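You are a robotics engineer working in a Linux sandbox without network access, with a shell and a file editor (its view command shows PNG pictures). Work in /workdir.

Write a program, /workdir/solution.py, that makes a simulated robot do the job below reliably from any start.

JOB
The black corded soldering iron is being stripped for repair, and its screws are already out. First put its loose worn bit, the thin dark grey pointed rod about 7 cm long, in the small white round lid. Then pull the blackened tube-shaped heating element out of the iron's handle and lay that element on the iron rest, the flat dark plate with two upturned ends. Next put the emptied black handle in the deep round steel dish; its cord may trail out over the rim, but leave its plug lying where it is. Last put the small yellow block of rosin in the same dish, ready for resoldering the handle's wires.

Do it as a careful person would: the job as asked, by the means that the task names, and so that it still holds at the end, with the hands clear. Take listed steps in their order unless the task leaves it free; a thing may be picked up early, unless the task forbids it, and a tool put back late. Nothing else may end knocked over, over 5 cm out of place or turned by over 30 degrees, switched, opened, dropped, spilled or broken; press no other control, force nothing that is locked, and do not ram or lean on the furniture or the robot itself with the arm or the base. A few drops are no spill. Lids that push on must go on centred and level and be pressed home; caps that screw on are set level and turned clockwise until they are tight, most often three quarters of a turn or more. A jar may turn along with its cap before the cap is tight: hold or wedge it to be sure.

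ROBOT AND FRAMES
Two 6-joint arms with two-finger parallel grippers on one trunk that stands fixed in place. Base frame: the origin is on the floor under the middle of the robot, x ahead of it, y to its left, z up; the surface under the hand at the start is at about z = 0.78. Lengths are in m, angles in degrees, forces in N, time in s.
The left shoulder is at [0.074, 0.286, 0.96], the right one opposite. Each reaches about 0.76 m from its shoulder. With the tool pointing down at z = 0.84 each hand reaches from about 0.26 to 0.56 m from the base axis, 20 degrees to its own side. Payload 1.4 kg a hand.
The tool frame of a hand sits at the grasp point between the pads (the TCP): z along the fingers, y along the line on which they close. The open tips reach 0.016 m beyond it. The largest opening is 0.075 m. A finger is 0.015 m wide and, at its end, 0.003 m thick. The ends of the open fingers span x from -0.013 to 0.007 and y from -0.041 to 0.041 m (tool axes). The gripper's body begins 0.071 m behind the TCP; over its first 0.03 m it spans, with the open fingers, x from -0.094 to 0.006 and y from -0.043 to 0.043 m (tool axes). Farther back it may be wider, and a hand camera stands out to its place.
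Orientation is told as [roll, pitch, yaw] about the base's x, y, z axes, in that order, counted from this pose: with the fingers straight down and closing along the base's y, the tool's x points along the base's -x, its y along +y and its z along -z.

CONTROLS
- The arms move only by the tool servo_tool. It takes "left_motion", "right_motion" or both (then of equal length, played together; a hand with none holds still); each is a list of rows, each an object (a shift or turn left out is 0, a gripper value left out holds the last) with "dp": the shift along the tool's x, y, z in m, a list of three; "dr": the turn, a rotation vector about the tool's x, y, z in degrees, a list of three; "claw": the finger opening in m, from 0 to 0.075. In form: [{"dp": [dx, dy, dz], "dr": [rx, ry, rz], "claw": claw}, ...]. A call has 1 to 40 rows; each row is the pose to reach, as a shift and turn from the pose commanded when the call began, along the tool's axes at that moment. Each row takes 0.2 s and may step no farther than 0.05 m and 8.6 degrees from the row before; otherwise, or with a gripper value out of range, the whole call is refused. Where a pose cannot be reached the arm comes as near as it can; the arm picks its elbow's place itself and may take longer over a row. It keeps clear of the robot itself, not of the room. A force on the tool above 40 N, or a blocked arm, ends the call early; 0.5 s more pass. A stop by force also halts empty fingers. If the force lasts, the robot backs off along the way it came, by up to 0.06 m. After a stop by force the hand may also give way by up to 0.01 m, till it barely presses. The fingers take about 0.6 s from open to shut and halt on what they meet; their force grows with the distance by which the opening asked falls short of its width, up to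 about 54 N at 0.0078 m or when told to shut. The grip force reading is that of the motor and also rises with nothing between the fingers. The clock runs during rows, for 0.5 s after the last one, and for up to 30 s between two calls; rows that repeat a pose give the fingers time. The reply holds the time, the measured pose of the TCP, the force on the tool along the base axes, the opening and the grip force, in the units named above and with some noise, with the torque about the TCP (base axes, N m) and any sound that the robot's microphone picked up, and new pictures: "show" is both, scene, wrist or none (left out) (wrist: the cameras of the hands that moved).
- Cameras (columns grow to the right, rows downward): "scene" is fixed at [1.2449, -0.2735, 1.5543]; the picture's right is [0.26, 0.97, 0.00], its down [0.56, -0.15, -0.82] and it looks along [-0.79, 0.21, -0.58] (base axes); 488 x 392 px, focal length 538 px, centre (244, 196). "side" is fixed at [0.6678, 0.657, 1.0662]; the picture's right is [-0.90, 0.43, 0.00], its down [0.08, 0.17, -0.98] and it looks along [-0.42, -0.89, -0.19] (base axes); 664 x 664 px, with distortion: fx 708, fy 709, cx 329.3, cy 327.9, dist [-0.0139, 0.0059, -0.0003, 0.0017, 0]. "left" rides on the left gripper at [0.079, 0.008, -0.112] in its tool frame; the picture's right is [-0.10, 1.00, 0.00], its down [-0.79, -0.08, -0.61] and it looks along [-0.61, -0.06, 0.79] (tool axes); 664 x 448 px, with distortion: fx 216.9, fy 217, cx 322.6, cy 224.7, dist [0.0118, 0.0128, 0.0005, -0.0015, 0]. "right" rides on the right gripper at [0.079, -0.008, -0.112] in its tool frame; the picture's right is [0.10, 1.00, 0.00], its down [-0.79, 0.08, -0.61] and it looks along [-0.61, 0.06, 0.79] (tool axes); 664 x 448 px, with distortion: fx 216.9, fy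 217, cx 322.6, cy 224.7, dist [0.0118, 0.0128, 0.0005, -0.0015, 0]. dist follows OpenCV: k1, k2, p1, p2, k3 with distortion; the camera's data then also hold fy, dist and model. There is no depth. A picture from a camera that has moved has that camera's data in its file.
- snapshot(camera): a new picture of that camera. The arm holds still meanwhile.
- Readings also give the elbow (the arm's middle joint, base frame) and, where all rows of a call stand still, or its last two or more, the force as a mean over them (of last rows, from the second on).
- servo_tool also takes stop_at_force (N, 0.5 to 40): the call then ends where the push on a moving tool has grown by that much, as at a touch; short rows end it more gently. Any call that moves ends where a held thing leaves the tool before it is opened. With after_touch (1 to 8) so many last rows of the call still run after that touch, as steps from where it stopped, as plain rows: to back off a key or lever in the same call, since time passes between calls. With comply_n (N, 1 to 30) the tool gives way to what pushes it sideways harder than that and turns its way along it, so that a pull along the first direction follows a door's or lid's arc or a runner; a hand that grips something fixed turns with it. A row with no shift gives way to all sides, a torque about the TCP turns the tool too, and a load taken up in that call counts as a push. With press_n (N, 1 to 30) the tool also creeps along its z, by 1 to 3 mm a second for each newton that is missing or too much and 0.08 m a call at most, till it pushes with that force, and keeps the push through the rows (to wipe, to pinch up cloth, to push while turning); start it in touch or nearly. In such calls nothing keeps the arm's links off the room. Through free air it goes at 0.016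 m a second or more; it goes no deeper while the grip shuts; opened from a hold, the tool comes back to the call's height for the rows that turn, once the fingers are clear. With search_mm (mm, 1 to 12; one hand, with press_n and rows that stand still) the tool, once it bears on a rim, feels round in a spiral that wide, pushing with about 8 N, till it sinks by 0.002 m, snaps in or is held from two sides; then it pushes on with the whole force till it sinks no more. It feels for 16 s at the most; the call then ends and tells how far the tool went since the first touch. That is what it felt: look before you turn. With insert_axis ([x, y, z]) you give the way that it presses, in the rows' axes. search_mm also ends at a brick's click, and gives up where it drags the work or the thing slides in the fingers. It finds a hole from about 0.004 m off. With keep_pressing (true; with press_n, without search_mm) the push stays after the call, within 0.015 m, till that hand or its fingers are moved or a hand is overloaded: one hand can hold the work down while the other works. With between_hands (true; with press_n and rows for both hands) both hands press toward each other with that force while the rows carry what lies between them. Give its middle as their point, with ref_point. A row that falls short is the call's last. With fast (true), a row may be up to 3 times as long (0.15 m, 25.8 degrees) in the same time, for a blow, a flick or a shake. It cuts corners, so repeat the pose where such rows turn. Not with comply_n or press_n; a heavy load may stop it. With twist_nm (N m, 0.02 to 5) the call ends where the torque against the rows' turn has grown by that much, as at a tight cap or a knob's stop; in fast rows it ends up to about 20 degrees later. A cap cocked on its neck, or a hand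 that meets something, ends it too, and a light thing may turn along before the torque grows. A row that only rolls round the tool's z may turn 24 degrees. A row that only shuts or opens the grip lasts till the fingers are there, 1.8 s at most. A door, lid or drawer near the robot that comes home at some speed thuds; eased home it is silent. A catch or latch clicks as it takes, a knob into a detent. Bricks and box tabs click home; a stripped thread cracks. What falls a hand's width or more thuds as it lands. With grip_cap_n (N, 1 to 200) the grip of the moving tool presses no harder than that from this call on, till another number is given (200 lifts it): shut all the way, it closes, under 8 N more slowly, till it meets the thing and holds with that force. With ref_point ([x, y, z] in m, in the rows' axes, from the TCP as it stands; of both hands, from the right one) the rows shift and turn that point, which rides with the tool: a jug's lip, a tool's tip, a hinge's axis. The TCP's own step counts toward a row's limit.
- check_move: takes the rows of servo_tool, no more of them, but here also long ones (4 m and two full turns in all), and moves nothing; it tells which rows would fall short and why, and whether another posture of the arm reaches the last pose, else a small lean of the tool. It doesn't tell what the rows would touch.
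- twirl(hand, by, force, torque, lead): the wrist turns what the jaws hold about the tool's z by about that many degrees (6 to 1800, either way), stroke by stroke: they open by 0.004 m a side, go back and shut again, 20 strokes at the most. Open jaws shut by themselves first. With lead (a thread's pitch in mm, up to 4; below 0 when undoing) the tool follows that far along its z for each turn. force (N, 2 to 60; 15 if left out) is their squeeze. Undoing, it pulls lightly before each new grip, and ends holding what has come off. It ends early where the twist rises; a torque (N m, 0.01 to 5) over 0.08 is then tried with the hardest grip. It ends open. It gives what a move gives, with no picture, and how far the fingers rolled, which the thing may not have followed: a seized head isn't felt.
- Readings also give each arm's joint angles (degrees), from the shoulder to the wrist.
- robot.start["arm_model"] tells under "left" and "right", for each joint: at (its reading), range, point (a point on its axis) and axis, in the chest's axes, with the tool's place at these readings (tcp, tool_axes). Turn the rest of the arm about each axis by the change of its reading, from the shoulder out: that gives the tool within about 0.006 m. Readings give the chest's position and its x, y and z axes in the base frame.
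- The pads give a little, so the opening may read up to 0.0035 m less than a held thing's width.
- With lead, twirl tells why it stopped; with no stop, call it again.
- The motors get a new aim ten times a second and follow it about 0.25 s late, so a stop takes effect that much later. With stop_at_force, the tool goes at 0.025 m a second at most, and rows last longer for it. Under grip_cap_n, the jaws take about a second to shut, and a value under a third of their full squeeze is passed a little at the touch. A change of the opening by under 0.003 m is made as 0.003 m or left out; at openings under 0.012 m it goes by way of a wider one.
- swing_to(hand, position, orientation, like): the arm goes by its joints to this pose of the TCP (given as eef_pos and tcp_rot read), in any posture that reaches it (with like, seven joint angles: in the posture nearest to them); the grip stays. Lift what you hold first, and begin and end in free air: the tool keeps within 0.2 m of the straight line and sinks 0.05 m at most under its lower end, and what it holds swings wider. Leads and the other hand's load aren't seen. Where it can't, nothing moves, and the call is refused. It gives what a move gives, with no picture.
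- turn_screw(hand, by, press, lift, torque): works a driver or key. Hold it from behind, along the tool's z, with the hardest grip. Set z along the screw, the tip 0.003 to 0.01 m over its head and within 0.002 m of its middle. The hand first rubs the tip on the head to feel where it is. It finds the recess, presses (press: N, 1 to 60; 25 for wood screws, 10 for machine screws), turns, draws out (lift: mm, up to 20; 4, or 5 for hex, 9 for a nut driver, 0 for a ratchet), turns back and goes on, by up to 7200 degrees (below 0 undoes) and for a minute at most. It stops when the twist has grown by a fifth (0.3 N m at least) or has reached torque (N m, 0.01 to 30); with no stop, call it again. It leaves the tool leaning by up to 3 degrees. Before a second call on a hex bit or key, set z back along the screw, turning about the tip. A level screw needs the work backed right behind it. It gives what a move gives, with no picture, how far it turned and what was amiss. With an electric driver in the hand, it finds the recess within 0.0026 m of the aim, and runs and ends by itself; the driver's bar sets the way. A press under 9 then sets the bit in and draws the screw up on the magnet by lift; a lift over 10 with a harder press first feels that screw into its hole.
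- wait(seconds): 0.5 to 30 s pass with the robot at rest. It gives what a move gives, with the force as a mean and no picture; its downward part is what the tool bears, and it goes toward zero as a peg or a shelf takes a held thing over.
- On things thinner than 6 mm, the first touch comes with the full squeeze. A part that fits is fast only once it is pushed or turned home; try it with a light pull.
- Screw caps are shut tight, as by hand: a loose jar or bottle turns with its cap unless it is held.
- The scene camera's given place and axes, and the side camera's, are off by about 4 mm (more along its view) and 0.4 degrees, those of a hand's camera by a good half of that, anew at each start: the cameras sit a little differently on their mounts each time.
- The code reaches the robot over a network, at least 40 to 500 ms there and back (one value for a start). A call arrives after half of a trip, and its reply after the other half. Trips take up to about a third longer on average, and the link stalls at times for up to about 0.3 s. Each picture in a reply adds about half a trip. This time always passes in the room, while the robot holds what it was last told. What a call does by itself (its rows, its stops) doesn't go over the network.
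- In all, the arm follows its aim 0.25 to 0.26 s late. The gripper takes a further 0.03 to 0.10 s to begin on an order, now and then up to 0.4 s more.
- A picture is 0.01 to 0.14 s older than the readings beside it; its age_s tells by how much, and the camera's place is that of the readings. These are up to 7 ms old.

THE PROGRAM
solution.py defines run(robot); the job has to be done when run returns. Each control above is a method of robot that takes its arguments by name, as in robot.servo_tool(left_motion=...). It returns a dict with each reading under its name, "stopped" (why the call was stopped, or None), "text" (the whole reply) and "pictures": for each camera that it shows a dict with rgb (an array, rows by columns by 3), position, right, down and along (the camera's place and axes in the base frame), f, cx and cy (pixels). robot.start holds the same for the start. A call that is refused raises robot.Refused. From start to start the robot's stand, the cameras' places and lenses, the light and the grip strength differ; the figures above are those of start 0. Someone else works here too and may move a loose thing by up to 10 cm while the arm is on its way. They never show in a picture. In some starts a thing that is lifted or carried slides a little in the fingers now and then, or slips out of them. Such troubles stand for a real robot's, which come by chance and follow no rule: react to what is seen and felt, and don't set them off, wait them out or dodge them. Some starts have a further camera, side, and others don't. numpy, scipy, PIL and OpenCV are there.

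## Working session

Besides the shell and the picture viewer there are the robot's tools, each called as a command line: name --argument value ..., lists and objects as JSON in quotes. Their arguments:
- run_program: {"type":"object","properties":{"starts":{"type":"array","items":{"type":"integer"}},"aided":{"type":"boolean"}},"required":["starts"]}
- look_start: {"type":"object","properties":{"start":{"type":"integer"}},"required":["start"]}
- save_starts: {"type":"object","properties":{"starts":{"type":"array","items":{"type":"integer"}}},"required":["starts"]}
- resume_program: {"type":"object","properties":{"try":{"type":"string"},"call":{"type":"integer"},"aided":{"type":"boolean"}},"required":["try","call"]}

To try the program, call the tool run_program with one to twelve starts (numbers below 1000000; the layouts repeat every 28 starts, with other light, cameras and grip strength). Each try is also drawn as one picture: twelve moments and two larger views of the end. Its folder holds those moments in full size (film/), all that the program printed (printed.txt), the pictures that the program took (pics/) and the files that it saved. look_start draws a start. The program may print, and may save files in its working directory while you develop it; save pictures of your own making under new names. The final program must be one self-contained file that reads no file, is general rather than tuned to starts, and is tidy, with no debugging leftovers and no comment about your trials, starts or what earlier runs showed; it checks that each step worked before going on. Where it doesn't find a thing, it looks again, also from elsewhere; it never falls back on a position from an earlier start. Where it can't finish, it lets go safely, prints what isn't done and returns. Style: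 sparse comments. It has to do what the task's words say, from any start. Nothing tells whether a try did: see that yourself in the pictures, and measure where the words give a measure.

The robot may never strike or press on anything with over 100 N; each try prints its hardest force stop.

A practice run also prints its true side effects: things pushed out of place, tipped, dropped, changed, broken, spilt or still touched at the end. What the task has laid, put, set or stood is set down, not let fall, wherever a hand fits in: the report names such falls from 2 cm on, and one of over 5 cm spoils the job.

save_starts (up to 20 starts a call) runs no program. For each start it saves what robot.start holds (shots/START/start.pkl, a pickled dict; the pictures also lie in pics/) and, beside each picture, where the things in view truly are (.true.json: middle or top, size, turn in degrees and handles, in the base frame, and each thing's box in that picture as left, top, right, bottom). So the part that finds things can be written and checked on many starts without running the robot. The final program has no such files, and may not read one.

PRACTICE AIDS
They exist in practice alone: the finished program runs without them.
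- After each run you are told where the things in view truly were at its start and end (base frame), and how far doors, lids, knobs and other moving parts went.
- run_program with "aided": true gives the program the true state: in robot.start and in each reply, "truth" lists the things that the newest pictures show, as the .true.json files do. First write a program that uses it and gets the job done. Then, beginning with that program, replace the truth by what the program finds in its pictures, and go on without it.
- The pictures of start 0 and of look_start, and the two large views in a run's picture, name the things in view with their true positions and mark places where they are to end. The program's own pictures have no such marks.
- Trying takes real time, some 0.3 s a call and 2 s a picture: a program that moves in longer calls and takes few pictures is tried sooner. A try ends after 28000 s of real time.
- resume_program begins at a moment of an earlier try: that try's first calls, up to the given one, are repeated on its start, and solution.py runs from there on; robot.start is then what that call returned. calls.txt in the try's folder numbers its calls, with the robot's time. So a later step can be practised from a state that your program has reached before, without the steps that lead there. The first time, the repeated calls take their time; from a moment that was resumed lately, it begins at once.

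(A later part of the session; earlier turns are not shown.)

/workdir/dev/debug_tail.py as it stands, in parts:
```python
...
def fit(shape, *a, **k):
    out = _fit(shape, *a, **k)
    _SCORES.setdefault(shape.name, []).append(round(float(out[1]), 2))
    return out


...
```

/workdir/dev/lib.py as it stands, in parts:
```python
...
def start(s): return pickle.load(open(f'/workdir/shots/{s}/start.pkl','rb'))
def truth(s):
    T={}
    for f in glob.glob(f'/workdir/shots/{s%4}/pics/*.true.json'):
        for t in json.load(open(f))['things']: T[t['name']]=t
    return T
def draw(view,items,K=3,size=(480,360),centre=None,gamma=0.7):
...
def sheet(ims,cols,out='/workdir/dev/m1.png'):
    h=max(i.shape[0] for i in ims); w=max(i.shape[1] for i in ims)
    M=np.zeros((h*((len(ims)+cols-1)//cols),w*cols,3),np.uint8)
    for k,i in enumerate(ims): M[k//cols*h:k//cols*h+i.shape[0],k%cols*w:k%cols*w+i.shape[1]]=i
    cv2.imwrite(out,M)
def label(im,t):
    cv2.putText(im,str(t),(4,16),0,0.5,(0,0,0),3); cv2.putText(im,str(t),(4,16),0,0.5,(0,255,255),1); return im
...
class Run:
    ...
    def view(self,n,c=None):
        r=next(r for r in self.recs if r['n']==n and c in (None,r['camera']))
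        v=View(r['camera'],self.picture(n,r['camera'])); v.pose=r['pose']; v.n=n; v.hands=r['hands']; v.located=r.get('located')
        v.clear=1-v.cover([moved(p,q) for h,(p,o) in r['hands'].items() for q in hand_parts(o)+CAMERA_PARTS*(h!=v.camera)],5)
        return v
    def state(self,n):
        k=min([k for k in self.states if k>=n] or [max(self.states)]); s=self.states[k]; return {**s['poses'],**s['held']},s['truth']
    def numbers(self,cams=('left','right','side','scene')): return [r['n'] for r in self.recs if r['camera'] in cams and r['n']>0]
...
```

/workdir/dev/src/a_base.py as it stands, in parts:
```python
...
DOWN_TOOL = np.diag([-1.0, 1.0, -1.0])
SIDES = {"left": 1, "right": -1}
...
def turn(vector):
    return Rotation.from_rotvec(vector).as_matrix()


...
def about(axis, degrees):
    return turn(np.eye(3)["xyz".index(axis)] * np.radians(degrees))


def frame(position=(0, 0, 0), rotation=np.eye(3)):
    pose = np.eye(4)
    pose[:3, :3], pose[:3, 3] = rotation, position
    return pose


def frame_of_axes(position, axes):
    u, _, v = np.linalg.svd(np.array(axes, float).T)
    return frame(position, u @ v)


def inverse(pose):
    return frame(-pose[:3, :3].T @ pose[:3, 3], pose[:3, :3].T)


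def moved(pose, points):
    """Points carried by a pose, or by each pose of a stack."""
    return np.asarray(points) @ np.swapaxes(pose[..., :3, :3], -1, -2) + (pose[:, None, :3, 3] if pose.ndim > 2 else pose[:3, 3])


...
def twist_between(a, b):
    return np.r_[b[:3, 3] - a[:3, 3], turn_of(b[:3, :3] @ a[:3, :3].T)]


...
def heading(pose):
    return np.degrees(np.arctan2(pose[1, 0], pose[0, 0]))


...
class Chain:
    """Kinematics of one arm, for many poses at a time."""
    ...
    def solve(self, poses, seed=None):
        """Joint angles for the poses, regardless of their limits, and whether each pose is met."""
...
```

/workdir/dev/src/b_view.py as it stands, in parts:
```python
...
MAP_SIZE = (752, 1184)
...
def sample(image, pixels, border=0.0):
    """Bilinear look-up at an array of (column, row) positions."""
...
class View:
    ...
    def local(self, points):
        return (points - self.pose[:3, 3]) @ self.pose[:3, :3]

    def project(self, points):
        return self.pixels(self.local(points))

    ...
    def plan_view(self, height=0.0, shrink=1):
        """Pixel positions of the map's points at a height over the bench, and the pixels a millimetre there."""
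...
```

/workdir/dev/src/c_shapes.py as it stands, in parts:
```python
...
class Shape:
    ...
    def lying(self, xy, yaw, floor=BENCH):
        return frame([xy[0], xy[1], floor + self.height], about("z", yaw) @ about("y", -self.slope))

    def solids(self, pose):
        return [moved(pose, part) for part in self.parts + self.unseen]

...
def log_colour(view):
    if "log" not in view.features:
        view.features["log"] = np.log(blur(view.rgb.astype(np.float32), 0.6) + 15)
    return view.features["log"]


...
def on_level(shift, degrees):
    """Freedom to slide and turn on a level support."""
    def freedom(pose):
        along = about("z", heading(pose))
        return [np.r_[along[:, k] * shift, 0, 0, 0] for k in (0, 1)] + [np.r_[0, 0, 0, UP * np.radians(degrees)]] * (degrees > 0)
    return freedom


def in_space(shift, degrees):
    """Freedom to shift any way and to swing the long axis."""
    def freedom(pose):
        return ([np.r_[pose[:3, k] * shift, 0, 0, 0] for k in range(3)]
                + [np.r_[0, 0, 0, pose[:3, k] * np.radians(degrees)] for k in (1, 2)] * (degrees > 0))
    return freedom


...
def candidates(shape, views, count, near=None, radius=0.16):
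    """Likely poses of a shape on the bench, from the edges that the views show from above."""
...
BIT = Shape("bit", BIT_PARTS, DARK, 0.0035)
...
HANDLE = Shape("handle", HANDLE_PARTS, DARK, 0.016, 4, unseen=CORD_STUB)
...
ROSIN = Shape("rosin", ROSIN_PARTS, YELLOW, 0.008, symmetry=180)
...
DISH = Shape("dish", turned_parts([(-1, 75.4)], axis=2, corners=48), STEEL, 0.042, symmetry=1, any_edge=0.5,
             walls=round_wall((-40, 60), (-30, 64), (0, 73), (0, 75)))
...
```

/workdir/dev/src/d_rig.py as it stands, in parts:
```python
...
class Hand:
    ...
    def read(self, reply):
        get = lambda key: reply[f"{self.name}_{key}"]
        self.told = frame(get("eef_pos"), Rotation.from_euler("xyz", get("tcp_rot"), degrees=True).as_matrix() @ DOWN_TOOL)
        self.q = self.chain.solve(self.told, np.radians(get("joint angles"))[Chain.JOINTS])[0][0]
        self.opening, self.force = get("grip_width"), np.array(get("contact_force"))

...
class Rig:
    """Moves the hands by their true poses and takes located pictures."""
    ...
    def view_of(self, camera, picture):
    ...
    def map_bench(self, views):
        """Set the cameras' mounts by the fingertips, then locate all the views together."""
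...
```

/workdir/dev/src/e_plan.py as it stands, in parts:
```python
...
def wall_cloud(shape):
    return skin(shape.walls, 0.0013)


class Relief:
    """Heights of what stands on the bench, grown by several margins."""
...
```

View /workdir/dev/m1.png

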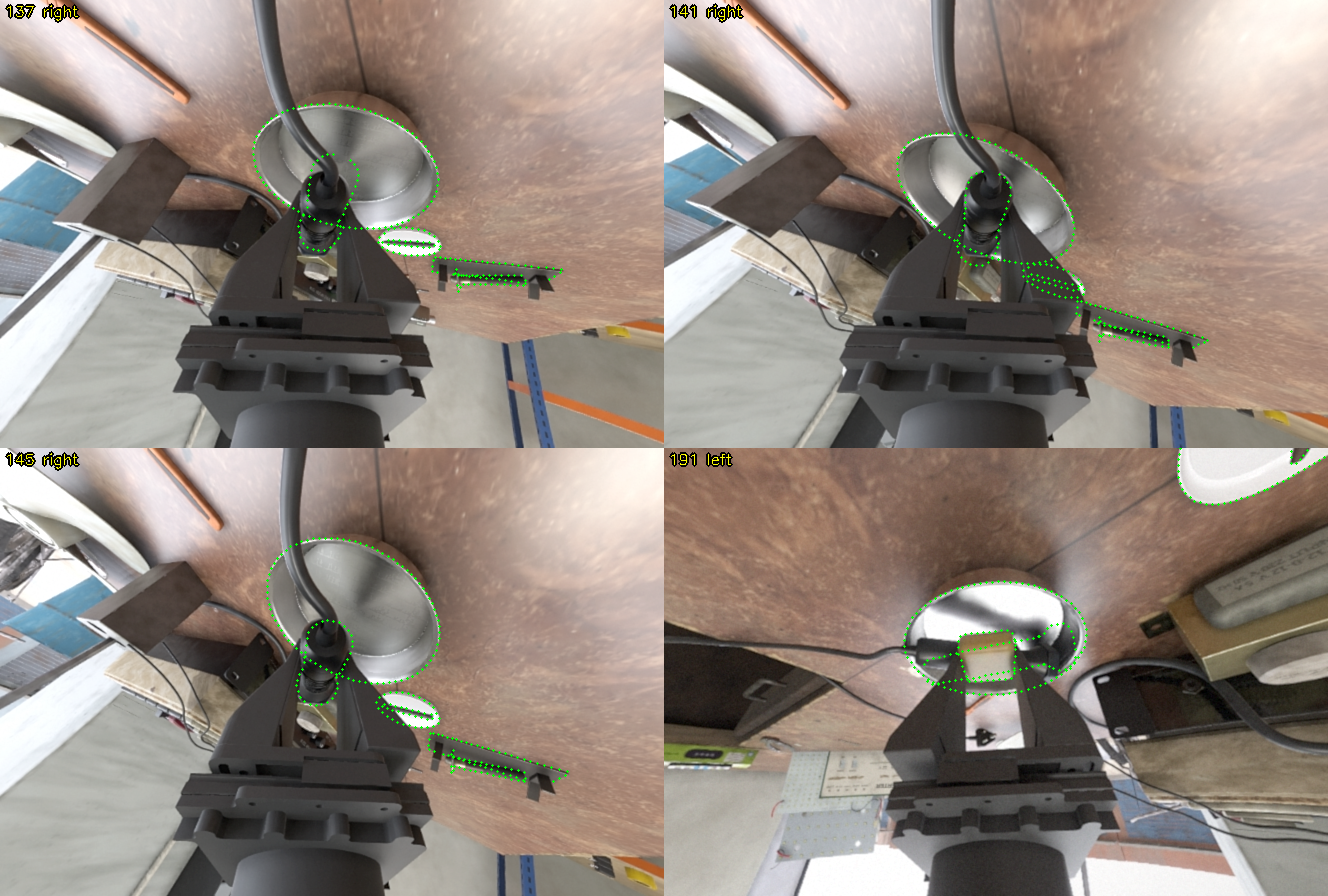

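```bash
cd /workdir; cat > dev/t4.py <<'E'
exec(open('/workdir/dev/lib.py').read())
R=Run(sys.argv[1])
st=R.log[0][2]
def told(r,h): return frame(r[h+'_eef_pos'],Rotation.from_euler('xyz',r[h+'_tcp_rot'],degrees=True).as_matrix()@DOWN_TOOL)
def cam(p): return frame_of_axes(p['position'],[p[k] for k in ('right','down','along')])
M={h:inverse(told(st,h))@cam(st['pictures'][h]) for h in SIDES}
last=st
for n,(name,k,r) in R.calls.items():
    if name=='servo_tool': last=r
    else:
        c=k['camera']
        if n==2: print(r.keys())
        if c in SIDES:
            t=twist_between(told(last,c),cam(r['pictures'][c])@inverse(M[c]))
            if np.linalg.norm(t[:3])>0.0008: print(n,c,t[:3]*1000,np.degrees(t[3:]),r['pictures'][c].get('age_s'))
E
for r in 006_start0 006_start1 006_start2; do python3 dev/t4.py $r; done
```

```text
dict_keys(['stopped', 'text', 'taken', 'truth', 'pictures'])
29 left [-0.4304 -1.1024 -0.0051] [-0.0985  0.046  -0.0026] 0.046
33 left [-0.4746 -1.2041 -0.1247] [-0.1299  0.013   0.0477] 0.028
38 left [-0.3612 -1.0389 -0.1005] [-0.0928  0.0416  0.0713] 0.045
41 left [-0.472  -1.1841 -0.0385] [-0.1257  0.0496  0.0214] 0.025
47 left [-0.1882 -1.0175 -0.2694] [-0.0753  0.0678  0.0394] 0.044
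60 right [-0.2676  0.556   0.5684] [ 0.0181 -0.1268  0.1744] 0.027
69 right [-0.976  -0.4006  0.0209] [0.0209 0.1076 0.034 ] 0.039
73 left [ 1.4889 -0.8822 -0.0984] [-0.0551 -0.1492  0.0361] 0.023
74 right [-1.0226 -0.3901 -0.0331] [-0.0883  0.0847  0.0712] 0.033
78 left [ 1.6212 -0.7172 -0.5069] [-0.0904 -0.107   0.0867] 0.032
79 right [-1.1138 -0.2862 -0.0229] [-0.0837  0.0821  0.0683] 0.035
83 left [ 1.5849 -0.5325 -1.8348] [0.0046 0.0628 0.1278] 0.039
84 right [-1.0972 -0.3839 -0.0097] [-0.0779  0.0787  0.0616] 0.042
99 left [ 1.7856 -0.8984 -0.3249] [-0.1244 -0.1457  0.0725] 0.022
100 right [-1.2485 -0.2257  0.3569] [-0.0557  0.1079  0.1163] 0.015
123 right [-0.7789 -0.276  -0.1537] [-0.0673  0.0326  0.0512] 0.023
134 right [-0.9614 -0.2169 -0.2507] [0.0003 0.0083 0.0098] 0.029
139 right [-0.8949 -0.3282  0.2568] [-0.0219  0.0559  0.0942] 0.034
149 left [ 1.6459 -0.5185 -0.1056] [-0.0719 -0.0993  0.0361] 0.048
157 left [ 1.509  -0.2832 -0.0527] [-0.085  -0.0699  0.053 ] 0.044
166 left [ 1.5173 -0.5042 -0.2513] [-0.0212 -0.1629  0.0477] 0.045
170 left [ 0.9988  0.0088 -0.0018] [-0.0421 -0.1033  0.0525] 0.033
174 left [ 1.2659  0.3411 -0.8644] [ 0.0162 -0.025   0.0379] 0.031
181 left [1.1113 0.1479 0.069 ] [-0.0659 -0.0828  0.0285] 0.049
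186 left [ 1.0072 -0.1214 -0.0781] [-0.052  -0.1065  0.0207] 0.048
192 left [1.2514 0.1952 0.0068] [ 0.0209 -0.0256  0.035 ] 0.023
dict_keys(['stopped', 'text', 'taken', 'truth', 'pictures'])
58 right [ 0.8522  0.0622 -0.1741] [ 0.1452 -0.033  -0.1357] 0.028
75 right [-0.4252 -1.1033  0.3772] [ 0.0257  0.0571 -0.0141] 0.026
79 left [ 1.2037  0.9963 -0.5463] [ 0.0447  0.1228 -0.071 ] 0.022
80 right [-0.5268 -1.1137  0.35  ] [-0.0047  0.0057 -0.0798] 0.037
84 left [ 1.1516  1.1759 -0.6253] [ 0.0086  0.1123 -0.0772] 0.033
85 right [-0.4262 -1.0145  0.3481] [-0.0037  0.0168 -0.0844] 0.042
89 left [ 1.3307  0.5643 -1.3348] [-0.1002  0.1544  0.0514] 0.033
90 right [-0.7443 -0.6978 -0.1172] [0.0116 0.0139 0.0249] 0.042
107 left [ 1.1042  1.1325 -0.7297] [-0.0385  0.124  -0.0252] 0.028
108 right [-0.7849 -1.0299  0.0609] [ 0.0756  0.0316 -0.0656] 0.023
118 left [-0.3111 -0.3739 -1.0533] [ 0.0322 -0.055  -0.0718] 0.015
121 left [-0.0094 -0.4489 -0.7441] [-0.0211 -0.0353 -0.1186] 0.045
126 left [ 0.0839 -0.4582 -0.9573] [ 0.0297 -0.0803 -0.0951] 0.017
131 right [-0.7224 -0.3367  0.2029] [ 0.0447 -0.0291 -0.0399] 0.039
135 right [-0.5819 -0.6747 -0.0901] [ 0.0772 -0.0099 -0.0168] 0.022
164 left [ 0.9957  0.8949 -0.8287] [-0.0833  0.1011 -0.1276] 0.045
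168 left [ 0.896   1.0162 -0.8655] [ 0.0102  0.1005 -0.0274] 0.019
172 left [ 0.9567  1.0757 -0.8411] [-0.1045  0.0832 -0.1015] 0.018
178 left [ 0.9109  0.9587 -1.1878] [-0.0775  0.0716 -0.0272] 0.038
182 left [ 0.4064  0.879  -0.8919] [-0.0446  0.0152 -0.0537] 0.017
186 left [ 0.6262  0.8723 -0.5898] [-0.0256  0.0743 -0.0831] 0.043
190 left [ 0.6749  1.0152 -0.9367] [-0.0175  0.0986 -0.14  ] 0.024
194 left [ 0.6683  0.6161 -0.6879] [-0.1017  0.0596 -0.0642] 0.038
198 left [ 0.7846  1.0216 -0.8252] [ 0.0027  0.0473 -0.0758] 0.014
203 left [ 0.2522  0.6139 -0.5825] [-0.0442  0.0315 -0.054 ] 0.022
209 left [ 1.4651 -0.0001  1.1428] [-0.2155 -0.2897 -0.0308] 0.021
dict_keys(['stopped', 'text', 'taken', 'truth', 'pictures'])
75 right [ 0.1904  0.3538 -0.7926] [ 0.0935  0.0353 -0.0368] 0.021
79 right [ 0.6697 -0.0529 -0.4526] [-0.0713  0.0177  0.0564] 0.04
83 left [-0.8522  1.7356 -0.2186] [ 0.1242 -0.0831  0.0739] 0.024
84 right [ 0.7019 -0.0673 -0.4763] [-0.0999 -0.0284 -0.0274] 0.025
88 left [-0.6985  1.3503 -0.3702] [ 0.0856 -0.0609  0.0366] 0.023
89 right [ 0.7048 -0.0709 -0.4849] [-0.102  -0.0196 -0.0318] 0.037
93 left [-0.6381  1.7325 -0.2788] [ 0.0794 -0.074   0.0705] 0.02
94 right [ 0.7126 -0.0749 -0.4918] [-0.1037 -0.0121 -0.038 ] 0.037
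110 left [-0.5029  1.5922 -0.2617] [ 0.035  -0.0698  0.0474] 0.019
111 right [ 1.0126  0.1081 -0.6322] [-0.0879 -0.0206 -0.0102] 0.026
137 right [2.7699 0.8687 3.0267] [ 0.203  -0.5596 -0.0462] 0.028
141 right [-1.2169 -1.6686 -2.7971] [-0.4381  0.5498  0.0156] 0.025
145 right [1.4001 0.0624 0.0463] [ 0.0117 -0.0326 -0.0444] 0.023
149 right [ 1.0273 -0.2559 -0.4557] [-0.0798 -0.0005 -0.0579] 0.036
156 right [ 1.028  -0.263  -0.1077] [-0.0636 -0.0592 -0.0242] 0.019
161 right [ 1.0404 -0.175  -0.3451] [-0.0033  0.0104 -0.0144] 0.03
167 right [ 1.1111 -0.3133 -0.4676] [-0.0626 -0.0083 -0.0593] 0.028
172 left [-1.702   1.2279 -0.1719] [ 0.0884 -0.0661 -0.0203] 0.032
176 left [-0.3046  1.3603 -0.4696] [ 0.0666 -0.0131  0.0876] 0.018
180 left [-0.8105  1.8276 -0.6792] [0.0736 0.005  0.0436] 0.042
187 left [-1.149   1.1271 -0.1389] [0.0576 0.0025 0.0176] 0.044
203 left [-0.8432 -0.0135 -0.0456] [ 0.0108 -0.0395  0.0505] 0.018
```

```bash
cd /workdir; cat > dev/t5.py <<'E'
exec(open('/workdir/dev/lib.py').read())
np.set_printoptions(precision=1)
R=Run(sys.argv[1]); h=sys.argv[2]; a,b=int(sys.argv[3]),int(sys.argv[4])
st=R.log[0][2]; ch=Chain(st['arm_model'][h],st); print(np.degrees(ch.range).T)
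def told(r): return frame(r[h+'_eef_pos'],Rotation.from_euler('xyz',r[h+'_tcp_rot'],degrees=True).as_matrix()@DOWN_TOOL)
aim=told(st); q=np.radians(st[h+'_joint angles'])[Chain.JOINTS]
for n,(name,k,r) in R.calls.items():
    if name=='servo_tool' and h+'_motion' in k:
        P=np.array([aim@frame(w['dp'],turn(np.radians(w['dr']))) for w in k[h+'_motion']]); aim=told(r) if r['stopped'] else P[-1]
        q=np.radians(r[h+'_joint angles'])[Chain.JOINTS]
        if a<=n<=b:
            Q=ch.solve(P,q)[0]
            print(n,'t',r['time_s'],'F',r[h+'_contact_force'],r['text'][:0]); 
            for p,qq in list(zip(P,Q))[-8:]: print('    ',p[:3,3]*1000,np.degrees(qq))
            print('  ->',told(r)[:3,3]*1000,np.degrees(q))
    elif a<=n<=b and name=='snapshot':
        t=[x for x in r.get('truth',[]) if x['name']=='soldering iron']; print(n,k,r['taken'],t[0]['centre'] if t else None)
E
python3 dev/t5.py 006_start2 right 136 152
```

```text
[[-148.  -88.    2.  -88.    2. -118.]
 [ 173.  118.  175.   88.  178.  118.]]
136 t 168.9 F [5.2, 2.3, -2.0] 
     [504.6 -33.8 860.7] [ 30.   43.5  73.3  37.8  78.5 -34.3]
     [519.6 -26.1 859.5] [ 30.1  47.7  66.1  40.6  79.5 -33.9]
     [533.1 -19.2 858.7] [ 30.3  51.9  58.8  43.6  80.4 -33.5]
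     [544.6 -13.3 858.7] [ 30.4  56.   51.2  46.8  81.1 -33.1]
     [554.2  -8.4 859.2] [ 30.5  60.   43.6  50.3  81.7 -32.8]
     [561.4  -4.7 859.5] [ 30.6  63.8  36.2  53.8  82.2 -32.6]
     [565.9  -2.4 859.7] [ 30.6  67.   30.   56.8  82.5 -32.5]
     [567.2  -1.8 859.7] [ 30.7  68.   28.   57.7  82.6 -32.4]
  -> [564.7  -5.7 854.5] [ 30.4  69.1  26.6  59.5  82.3 -32.4]
137 {'camera': 'right'}  [0.583, 0.028, 0.862]
138 {'camera': 'scene'}  [0.575, 0.023, 0.846]
139 {'camera': 'side'}  [0.575, 0.023, 0.846]
140 t 172.3 F [-0.5, -0.5, -3.6] 
     [568.3  -1.8 860.7] [ 30.8  67.9  28.1  57.5  83.2 -33.2]
     [568.5   1.4 862.9] [ 31.9  64.4  35.   52.5  85.7 -34.3]
     [568.7   5.2 865.5] [ 33.1  61.3  41.2  47.5  88.8 -35.6]
     [568.8   8.4 867.7] [ 34.2  59.2  45.6  43.6  91.4 -36.7]
     [568.9   9.8 868.6] [ 34.6  58.5  47.3  42.   92.5 -37.2]
  -> [561.7   2.8 848.3] [ 34.3  60.1  47.4  43.6  92.1 -36.5]
141 {'camera': 'right'}  [0.568, 0.03, 0.835]
142 {'camera': 'scene'}  [0.571, 0.032, 0.841]
143 {'camera': 'side'}  [0.571, 0.032, 0.841]
144 t 175.2 F [0.7, -0.4, -1.5] 
     [565.1   6.8 862.3] [ 34.6  59.2  46.8  43.5  92.5 -37.1]
     [567.9   6.8 870.4] [ 34.9  60.9  41.6  47.1  94.4 -36.2]
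     [569.9   7.4 877.9] [ 35.   61.3  39.4  48.6  95.  -36.1]
  -> [566.5   4.5 875. ] [ 34.8  61.1  40.   49.2  94.5 -36. ]
145 {'camera': 'right'}  [0.578, 0.035, 0.869]
146 {'camera': 'scene'}  [0.578, 0.035, 0.869]
147 {'camera': 'side'}  [0.578, 0.035, 0.869]
148 t 178.4 F [6.8, 4.5, -0.3] 
     [568.9   6.3 875.9] [ 34.5  61.4  39.3  49.   93.6 -35.9]
     [569.6   5.4 874.9] [ 33.4  62.1  37.7  50.3  90.2 -34.9]
     [569.9   5.  873.7] [ 32.2  63.1  35.5  51.7  86.2 -33.6]
     [570.3   4.7 872.8] [ 31.1  64.1  33.6  53.   82.8 -32.6]
     [570.4   4.6 872.4] [ 30.7  64.6  32.8  53.5  81.4 -32.2]
  -> [566.5   3.7 870.3] [ 30.9  64.3  33.5  54.   81.7 -32.4]
149 {'camera': 'right'}  [0.576, 0.036, 0.865]
150 {'camera': 'scene'}  [0.576, 0.036, 0.865]
151 {'camera': 'side'}  [0.576, 0.036, 0.865]
152 t 181.2 F [9.0, 4.8, 1.8] 
     [575.7   4.5 873.8] [ 30.3  64.6  32.6  52.4  81.2 -31.9]
  -> [570.4   3.7 869.4] [ 30.6  64.6  33.2  53.2  81.6 -32. ]
```

```bash
cd /workdir; ls runs/006_start0/film | head -20; python3 - <<'E'
import cv2,glob,numpy as np
ims=[]
for r in ('006_start0','006_start1'):
    F=sorted(glob.glob(f'/workdir/runs/{r}/film/*.png')); print([f.split('/')[-1] for f in F])
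    for k in (5,9,10): ims.append(cv2.resize(cv2.imread(F[k]),(600,450)))
cv2.imwrite('dev/m1.png',np.vstack([np.hstack(ims[:3]),np.hstack(ims[3:])]))
E
grep -l goal shots/0/pics/* ; python3 -c "
import json;d=json.load(open('/workdir/shots/0/pics/000_scene.true.json'));print(d.keys())"
```

```text
00_0s.png
01_29s.png
02_50s.png
03_64s.png
04_79s.png
05_98s.png
06_133s.png
07_147s.png
08_170s.png
09_193s.png
10_232s.png
11_245s.png
['00_0s.png', '01_29s.png', '02_50s.png', '03_64s.png', '04_79s.png', '05_98s.png', '06_133s.png', '07_147s.png', '08_170s.png', '09_193s.png', '10_232s.png', '11_245s.png']
['00_0s.png', '01_41s.png', '02_64s.png', '03_93s.png', '04_116s.png', '05_151s.png', '06_207s.png', '07_248s.png', '08_279s.png', '09_301s.png', '10_315s.png', '11_349s.png']
dict_keys(['time_s', 'things'])
```

View /workdir/dev/m1.png

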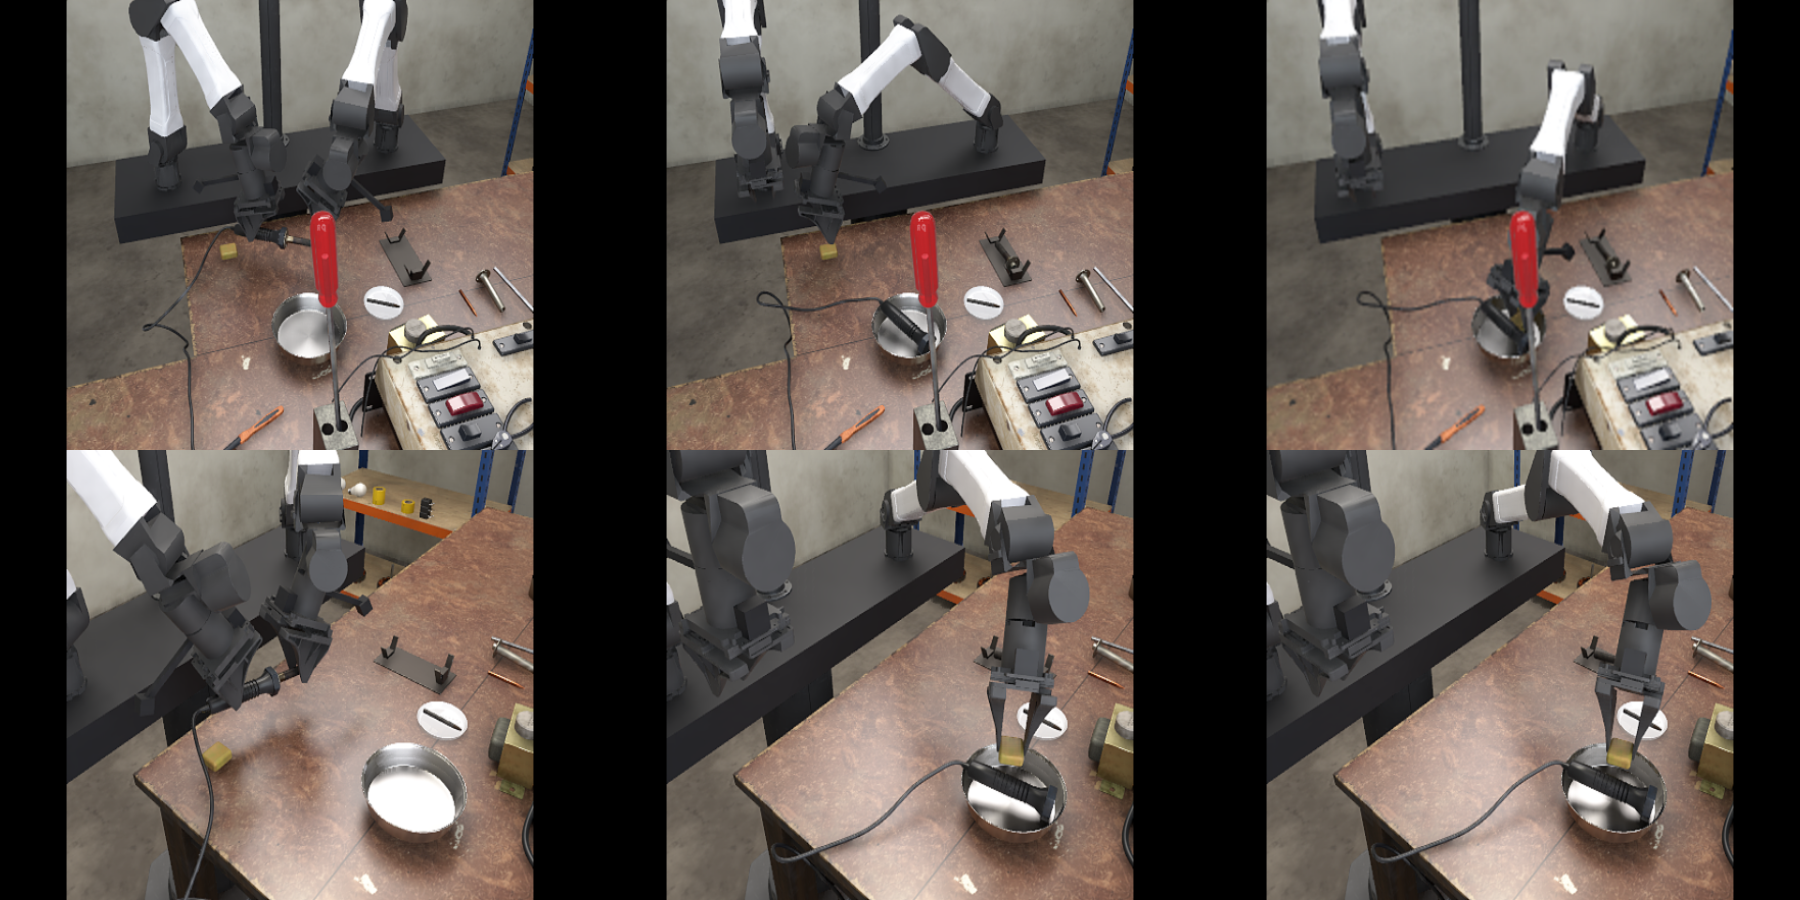

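```bash
cd /workdir; cat > dev/t6.py <<'E'
exec(open('/workdir/dev/lib.py').read())
np.set_printoptions(precision=2)
class Fake: pass
for s in range(int(sys.argv[1]),int(sys.argv[2])):
    r=Fake(); r.start=start(s)
    rig=Rig(r); V=[rig.view_of(c,p) for c,p in r.start['pictures'].items()]
    rig.map_bench(V); T=truth(s); out=[]
    for nm in ('old soldering bit','new pointed soldering bit'):
        if nm not in T: continue
        p,sc=fit(BIT,BIT.lying(T[nm]['centre'],0),V,on_level(0.008,8))
        row=[]
        for v in V:
            P=moved(p,np.c_[np.linspace(-.03,.025,12),np.zeros((12,2))])
            if v.local(P)[:,2].min()<0.02: continue
            px=v.project(P); ok=sample(v.clear.astype('f4'),px)>.99
            if ok.sum()<6: continue
            L=log_colour(v); c=np.median(sample(L,px[ok]),0)
            m=cv2.resize(v.seen,MAP_SIZE[::-1])>0.9; pix=v.plan_view()[0][m][::97]; b=np.median(sample(L,pix),0)
            d=c-b; row.append(f'{v.camera[:2]} {d[0]-d[2]:5.2f}/{d.mean():5.2f}')
        out.append(f'{sc:.2f} '+' '.join(row))
    print(s,' | '.join(out))
E
python3 dev/t6.py 0 20 > /tmp/a.txt & python3 dev/t6.py 20 40 > /tmp/b.txt; wait; cat /tmp/a.txt /tmp/b.txt
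```

```text
0 0.69 sc -0.13/-0.53 ri -0.28/-0.30 le -0.24/-0.29 si -0.29/-0.50 | 0.27 sc -0.15/ 0.13 ri  0.21/-0.51 si  0.03/-0.08
1 0.71 sc -0.15/-0.65 ri -0.25/-0.29 le -0.24/-0.32 si -0.27/-0.35 | 0.31 sc  0.23/-0.42 ri  0.18/-0.38 si  0.30/-0.50
2 0.70 sc -0.16/-0.42 ri -0.26/-0.25 le -0.24/-0.29 si -0.25/-0.52 | 0.21 sc -0.20/ 0.39 ri  0.35/-0.51
3 0.72 sc -0.22/-0.36 ri -0.25/-0.28 le -0.23/-0.37 si -0.28/-0.54
4 0.69 sc -0.21/-0.32 ri -0.28/-0.26 le -0.24/-0.32 si -0.28/-0.47 | 0.26 ri  0.18/-0.41 si -0.08/-0.01
5 0.72 sc -0.20/-0.46 ri -0.25/-0.26 le -0.26/-0.33 si -0.27/-0.53 | 0.30 sc -0.22/ 0.24 ri  0.35/-0.38
6 0.70 sc -0.24/-0.40 ri -0.27/-0.31 le -0.23/-0.30 si -0.22/-0.57 | 0.37 sc -0.25/ 0.25 ri  0.33/-0.53 si  0.46/-0.70
7 0.69 sc -0.19/-0.50 ri -0.26/-0.32 le -0.25/-0.31 si -0.32/-0.40
8 0.69 sc -0.13/-0.49 ri -0.27/-0.25 le -0.23/-0.26 si -0.29/-0.43 | 0.38 ri  0.09/-0.37
9 0.63 sc -0.20/-0.40 ri -0.25/-0.25 le -0.23/-0.27 si -0.30/-0.37 | 0.30 sc -0.22/ 0.30 ri  0.34/-0.38 si  0.45/-0.55
10 0.65 sc -0.16/-0.38 ri -0.26/-0.24 le -0.23/-0.27 si -0.32/-0.29 | 0.30 sc -0.26/ 0.32 ri  0.30/-0.45
11 0.70 sc -0.20/-0.34 ri -0.24/-0.33 le -0.25/-0.30 si -0.28/-0.43
12 0.68 sc -0.07/-0.49 ri -0.24/-0.23 le -0.22/-0.26 si -0.27/-0.49 | 0.25 sc -0.16/ 0.22 ri  0.30/-0.46
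13 0.72 sc -0.13/-0.44 ri -0.27/-0.20 le -0.22/-0.48 si  0.11/-1.21 | 0.30 sc -0.21/ 0.19 ri  0.18/-0.25 le -0.13/ 0.09 si  0.35/-0.95
14 0.67 sc -0.16/-0.34 ri -0.24/-0.26 le -0.22/-0.31 si -0.24/-0.55 | 0.35 ri  0.22/-0.46
15 0.72 sc -0.14/-0.47 ri -0.28/-0.22 le -0.21/-0.46 si -0.28/-0.37
16 0.72 sc -0.19/-0.40 ri -0.27/-0.23 le -0.25/-0.32 si -0.23/-0.55 | 0.40 ri  0.12/-0.34 si  0.39/-0.70
17 0.73 sc -0.19/-0.54 ri -0.29/-0.24 le -0.23/-0.34 si -0.33/-0.57 | 0.31 sc  0.25/-0.56 ri  0.32/-0.52
18 0.72 sc -0.20/-0.47 ri -0.27/-0.22 le -0.25/-0.34 si -0.24/-0.48 | 0.34 ri  0.26/-0.40
19 0.71 sc -0.06/-0.72 ri -0.28/-0.31 le -0.27/-0.31 si -0.30/-0.42
20 0.69 sc -0.17/-0.37 ri -0.29/-0.25 le -0.25/-0.30 si -0.28/-0.34 | 0.34 sc -0.24/ 0.27 ri  0.29/-0.49 si  0.42/-0.59
21 0.69 sc -0.13/-0.49 ri -0.25/-0.26 le -0.25/-0.32 si -0.24/-0.46 | -0.05 ri  0.13/-0.14 si  0.12/-0.13
22 0.69 sc -0.23/-0.36 ri -0.28/-0.23 le -0.23/-0.32 si -0.21/-0.54 | 0.33 sc -0.20/ 0.29 ri  0.49/-0.60 si  0.17/-0.69
23 0.70 sc -0.17/-0.35 ri -0.28/-0.33 le -0.23/-0.32 si -0.21/-0.59
24 0.69 sc -0.19/-0.35 ri -0.30/-0.16 le -0.20/-0.33 si -0.28/-0.39 | 0.30 ri  0.13/-0.32
25 0.69 sc -0.20/-0.34 ri -0.26/-0.25 le -0.23/-0.34 si -0.30/-0.36 | 0.33 sc  0.15/-0.30 ri  0.17/-0.34
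26 0.72 sc -0.10/-0.52 ri -0.25/-0.22 le -0.24/-0.32 si -0.16/-0.75 | 0.29 sc  0.19/-0.44 ri  0.23/-0.39
27 0.72 sc -0.15/-0.49 ri -0.26/-0.28 le -0.24/-0.29 si -0.30/-0.58
28 0.68 sc -0.10/-0.50 ri -0.25/-0.23 le -0.26/-0.28 si -0.28/-0.40 | 0.24 sc -0.13/ 0.21 ri  0.33/-0.40
29 0.70 sc -0.20/-0.43 ri -0.28/-0.29 le -0.24/-0.33 si -0.27/-0.44 | 0.35 ri  0.18/-0.37
30 0.68 sc -0.12/-0.55 ri -0.24/-0.26 le -0.23/-0.31 si -0.30/-0.24 | 0.06 sc  0.19/-0.25 ri  0.14/-0.16
31 0.69 sc -0.11/-0.54 ri -0.23/-0.29 le -0.25/-0.30 si -0.26/-0.53
32 0.70 sc -0.10/-0.49 ri -0.27/-0.23 le -0.23/-0.29 si -0.24/-0.53 | 0.36 sc -0.18/ 0.32 ri  0.38/-0.54 si  0.55/-0.86
33 0.70 sc -0.04/-0.64 ri -0.28/-0.34 le -0.29/-0.32 si -0.31/-0.44 | 0.33 sc -0.03/-0.01 ri  0.28/-0.47
34 0.71 sc -0.20/-0.33 ri -0.25/-0.26 le -0.25/-0.32 si -0.21/-0.61 | 0.28 sc -0.20/ 0.23 ri  0.23/-0.32
35 0.71 sc -0.14/-0.47 ri -0.24/-0.35 le -0.25/-0.35 si -0.21/-0.62
36 0.68 sc -0.24/-0.37 ri -0.25/-0.28 le -0.24/-0.27 si -0.33/-0.30 | 0.31 ri  0.11/-0.32 si  0.16/-0.42
37 0.66 sc -0.21/-0.36 ri -0.23/-0.32 le -0.23/-0.32 si -0.30/-0.42 | -0.03 ri  0.11/-0.14 si -0.14/ 0.14
38 0.69 sc -0.20/-0.32 ri -0.28/-0.27 le -0.24/-0.30 si -0.22/-0.45 | 0.15 ri  0.07/-0.10
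39 0.73 sc -0.16/-0.50 ri -0.27/-0.21 le -0.24/-0.32 si -0.35/-0.34
```

```bash
cd /workdir; for r in 006_start0 006_start1; do grep -n "look\[" runs/$r/printed.txt | tail -4 | cut -c1-60; done; python3 - <<'E'
exec(open('/workdir/dev/lib.py').read())
ims=[]
for tag in ('006_start0','006_start1','006_start2'):
    R=Run(tag); N=R.numbers(); k=[i for i,n in enumerate(N) if R.view(n).camera in SIDES][-1]
    P,T=R.state(N[-1]); c=np.array(T['steel parts dish']['centre'])
    for n in N[k:]:
        v=R.view(n); ext=np.ptp(v.project(np.concatenate(DISH.solids(P['dish']))),axis=0).max()
        ims.append(label(draw(v,[],420/ext,(480,360),centre=c,gamma=1),f'{tag} {n} {v.camera}'))
    while len(ims)%3: ims.append(ims[-1]*0)
sheet(ims,3)
E
```

```text
178:     look[174] left located=True shift=[-0.2  0.1  0.3] 
185:     look[181] left located=True shift=[0.6 0.4 1. ] 0.1
190:     look[186] left located=True shift=[1.2 1.7 0.6] 0.2
197:     look[192] left located=True shift=[-0.3 -0.4 -1.8] 
193:     look[194] left located=True shift=[ 0.1 -0.1  0.2] 
196:     look[198] left located=True shift=[2.3 3.  1.9] 0.3
201:     look[203] left located=True shift=[0.4 0.7 0.1] 0.1
209:     look[209] left located=True shift=[-2.  -0.5 -1.7] 
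```

View /workdir/dev/m1.png

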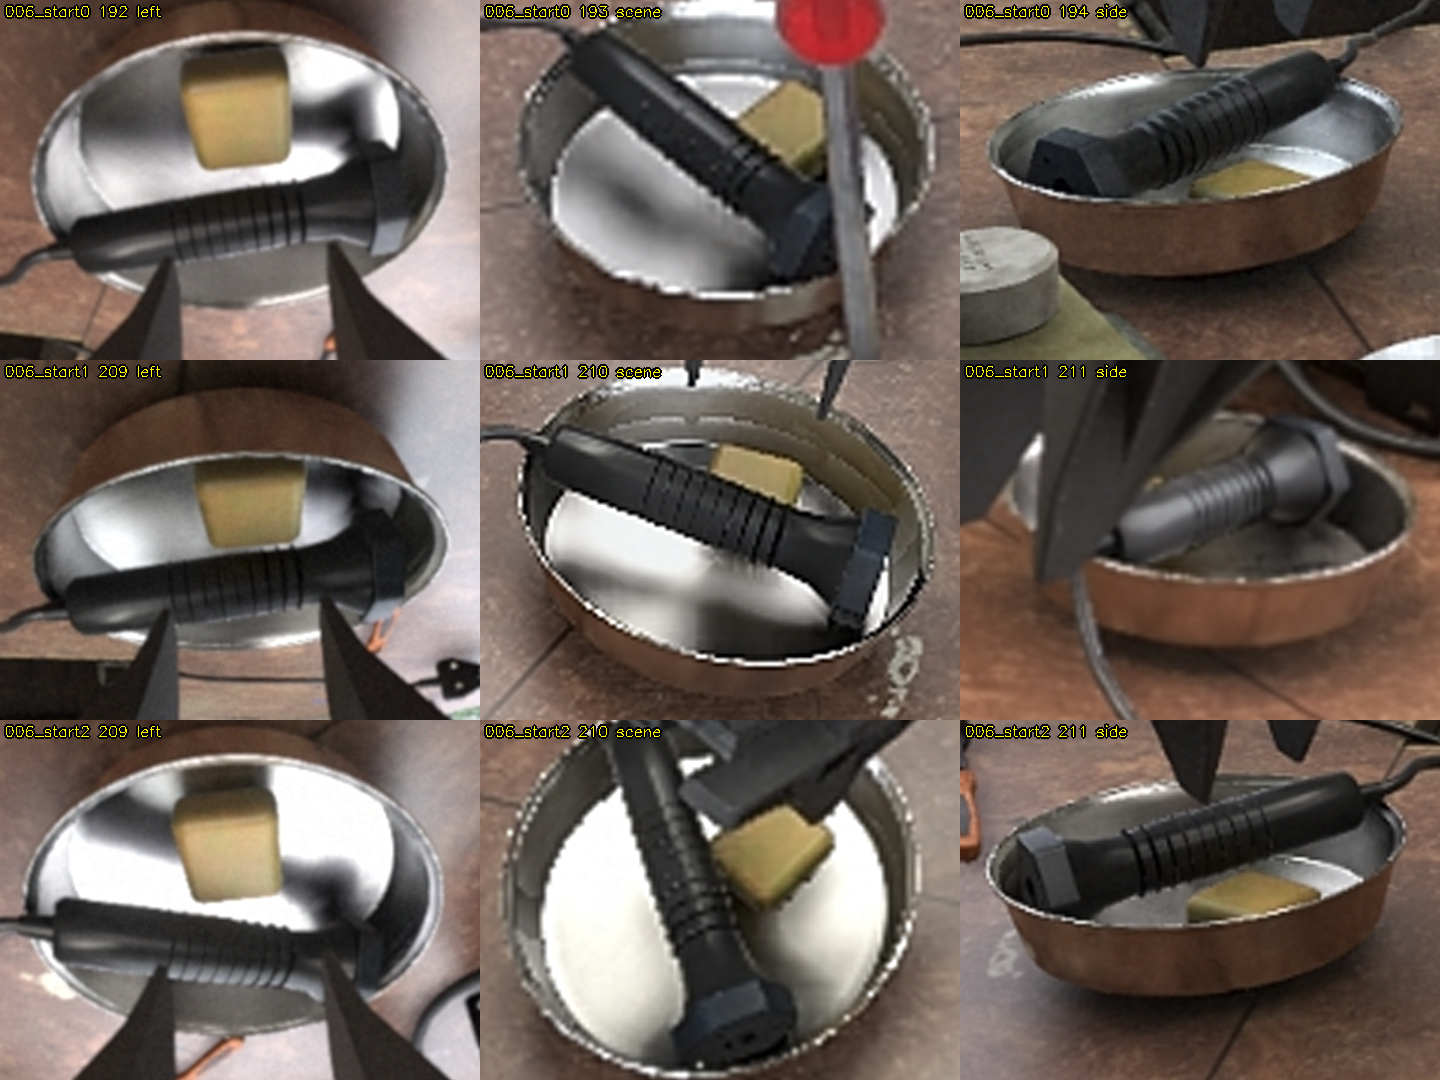

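```bash
cd /workdir; for r in 003_start0 005_start1 006_start0 006_start1; do grep -m1 -A6 "^map" runs/$r/printed.txt | tail -1; done; cat > dev/t7.py <<'E'
exec(open('/workdir/dev/lib.py').read())
np.set_printoptions(precision=2)
for tag in ('006_start0','006_start1','006_start2'):
    R=Run(tag); N=R.numbers(); k=[i for i,n in enumerate(N) if R.view(n).camera in SIDES][-1]
    P,T=R.state(N[-1]); V=[R.view(n) for n in N[k:]]
    S=[R.view(0,c) for c in R.log[0][2]['pictures']]+[R.view(n) for n in N[:6]]; P0,T0=R.state(N[5])
    th=T['soldering iron']; hp=frame(np.array(th['centre'])+[-.001,-.002,0],about('z',th['yaw']-90)@about('y',5))
    rel=Relief([moved(P['dish'],wall_cloud(DISH))])
    hp,sc=fit(HANDLE,hp,V,in_space(.006,6),rel); print(tag,'handle',hp[:3,3]*1000,heading(hp),np.degrees(np.arcsin(hp[2,0])),sc,th['centre'],th['yaw'],th['tilt'], moved(inverse(frame(P['dish'][:3,3],about('z',heading(hp)))),hp[:3,3])*1000)
    rel=Relief([moved(P['dish'],wall_cloud(DISH)),moved(hp,wall_cloud(HANDLE))])
    tr=T['block of rosin']; rp=ROSIN.lying(np.array(tr['centre'])+[-.001,-.002,0],heading(P['rosin']),0.794)
    for cue in [(1,-2,1),(0,-1,1),(0.5,-1.5,1),(0.5,-2,1.5),(0,-1.5,1.5),(0.7,-2.7,2)]:
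        ROSIN.cue=np.array(cue,'f4')
        a=[fit(ROSIN,rp,W,on_level(.006,6),rel)[1] for W in [V]+[[v] for v in V]]
        res=sorted([(fit(ROSIN,c,S,on_level(.008,8))[1]) for c in candidates(ROSIN,S,6)],reverse=True)
        print('  ',cue,'dish',np.array(a),'bench',np.array(res[:3]))
    for cue in [(2,-1,0),(2,-.5,-.5),(2.5,-1,-.5),(3,-1,-1)]:
        BIT.cue=np.array(cue,'f4')
        res=sorted([fit(BIT,c,S,on_level(.008,8)) for c in candidates(BIT,S,8)],key=lambda x:-x[1])
        cu=fit(BIT,BIT.lying(T0['new pointed soldering bit']['centre'],0),S,on_level(.008,8))[1]
        print('  ',cue,[(round(b,2),tuple((a[:2,3]*1000).round())) for a,b in res[:4]],'copper',round(cu,2),'lid',round(fit(BIT,P['bit'],V,on_level(.004,4))[1],2))
E
python3 dev/t7.py
```

```text
       bit [346.1  -2.4 783.5] h=-0 s=0 err=[ 0.1 -2.4  0.5] [0.4, 0.44, 0.68, 0.48, 0.42, 0.45] 
       bit [296.8   1.8 783.5] h=-0 s=0 err=[0.8 1.8 0.5] [0.69, 0.45, 0.38, 0.43, 0.45, 0.31] 
       bit [346.   -2.4 783.5] h=-0 s=0 err=[ 0.  -2.4  0.5] [0.45, 0.69, 0.4, 0.44, 0.47, 0.44] 
006_start0 handle [527.55 -65.4  817.9 ] 29.57878224677631 -5.549143627916772 0.49721886445452135 [0.529, -0.066, 0.819] 120.0 95 [-4.59 -4.08 -4.1 ]
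   (1, -2, 1) dish [0.28 0.28 0.36 0.48] bench [0.57 0.15 0.12]
   (0, -1, 1) dish [0.42 0.42 0.39 0.58] bench [0.54 0.1  0.09]
   (0.5, -1.5, 1) dish [0.37 0.36 0.37 0.53] bench [0.57 0.12 0.11]
   (0.5, -2, 1.5) dish [0.48 0.48 0.47 0.64] bench [0.65 0.15 0.14]
   (0, -1.5, 1.5) dish [0.51 0.52 0.49 0.67] bench [0.63 0.13 0.13]
   (0.7, -2.7, 2) dish [0.54 0.54 0.53 0.7 ] bench [0.72 0.18 0.17]
   (2, -1, 0) [(0.69, (297.0, 2.0)), (0.54, (712.0, 155.0)), (0.45, (294.0, -209.0)), (0.43, (252.0, -130.0))] copper 0.3 lid 0.84
   (2, -0.5, -0.5) [(0.69, (297.0, 2.0)), (0.54, (712.0, 155.0)), (0.47, (294.0, -209.0)), (0.46, (254.0, -133.0))] copper 0.3 lid 0.84
   (2.5, -1, -0.5) [(0.7, (297.0, 2.0)), (0.48, (294.0, -209.0)), (0.48, (288.0, -192.0)), (0.46, (256.0, -137.0))] copper 0.3 lid 0.84
   (3, -1, -1) [(0.7, (297.0, 2.0)), (0.55, (711.0, 147.0)), (0.53, (288.0, -194.0)), (0.51, (294.0, -209.0))] copper 0.3 lid 0.84
006_start1 handle [574.48 -63.63 817.77] 17.917350610632088 -7.8601401018889225 0.5683654808623881 [0.577, -0.063, 0.819] 105.0 95 [-5.05  1.26 -4.23]
   (1, -2, 1) dish [0.17 0.19 0.25 0.  ] bench [0.57 0.11 0.1 ]
   (0, -1, 1) dish [0.19 0.2  0.39 0.  ] bench [0.52 0.09 0.09]
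   (0.5, -1.5, 1) dish [0.19 0.2  0.33 0.  ] bench [0.55 0.13 0.09]
   (0.5, -2, 1.5) dish [0.23 0.24 0.46 0.  ] bench [0.64 0.18 0.13]
   (0, -1.5, 1.5) dish [0.24 0.24 0.49 0.  ] bench [0.61 0.12 0.11]
   (0.7, -2.7, 2) dish [0.27 0.28 0.54 0.  ] bench [0.7  0.21 0.15]
   (2, -1, 0) [(0.69, (346.0, -2.0)), (0.5, (206.0, 406.0)), (0.45, (298.0, -129.0)), (0.45, (344.0, -213.0))] copper 0.36 lid 0.84
   (2, -0.5, -0.5) [(0.7, (346.0, -2.0)), (0.5, (206.0, 406.0)), (0.46, (344.0, -213.0)), (0.45, (322.0, -167.0))] copper 0.07 lid 0.83
   (2.5, -1, -0.5) [(0.7, (346.0, -2.0)), (0.5, (206.0, 406.0)), (0.45, (322.0, -167.0)), (0.43, (355.0, -254.0))] copper 0.06 lid 0.83
   (3, -1, -1) [(0.71, (346.0, -2.0)), (0.5, (206.0, 406.0)), (0.47, (326.0, -173.0)), (0.46, (310.0, -148.0))] copper 0.05 lid 0.83
006_start2 handle [583.5   29.83 818.53] 34.261963560239344 -5.7699291716984975 0.5518844457813725 [0.584, 0.03, 0.819] 125.0 95 [-1.03 -7.43 -3.47]
   (1, -2, 1) dish [0.3  0.27 0.5  0.48] bench [0.57 0.1  0.1 ]
   (0, -1, 1) dish [0.44 0.42 0.57 0.57] bench [0.51 0.07 0.07]
   (0.5, -1.5, 1) dish [0.38 0.37 0.54 0.54] bench [0.54 0.08 0.07]
   (0.5, -2, 1.5) dish [0.49 0.48 0.64 0.64] bench [0.63 0.09 0.08]
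   (0, -1.5, 1.5) dish [0.53 0.52 0.67 0.66] bench [0.6  0.09 0.09]
   (0.7, -2.7, 2) dish [0.56 0.55 0.71 0.7 ] bench [0.69 0.11 0.1 ]
   (2, -1, 0) [(0.69, (344.0, 98.0)), (0.43, (342.0, -113.0)), (0.43, (557.0, -203.0)), (0.41, (305.0, -44.0))] copper 0.27 lid 0.84
   (2, -0.5, -0.5) [(0.69, (344.0, 98.0)), (0.45, (342.0, -113.0)), (0.42, (305.0, -43.0)), (0.41, (353.0, -154.0))] copper 0.27 lid 0.84
   (2.5, -1, -0.5) [(0.7, (344.0, 98.0)), (0.48, (324.0, -74.0)), (0.47, (335.0, -96.0)), (0.47, (305.0, -43.0))] copper 0.28 lid 0.83
   (3, -1, -1) [(0.71, (344.0, 98.0)), (0.51, (323.0, -73.0)), (0.5, (342.0, -114.0)), (0.5, (305.0, -43.0))] copper 0.11 lid 0.83
```

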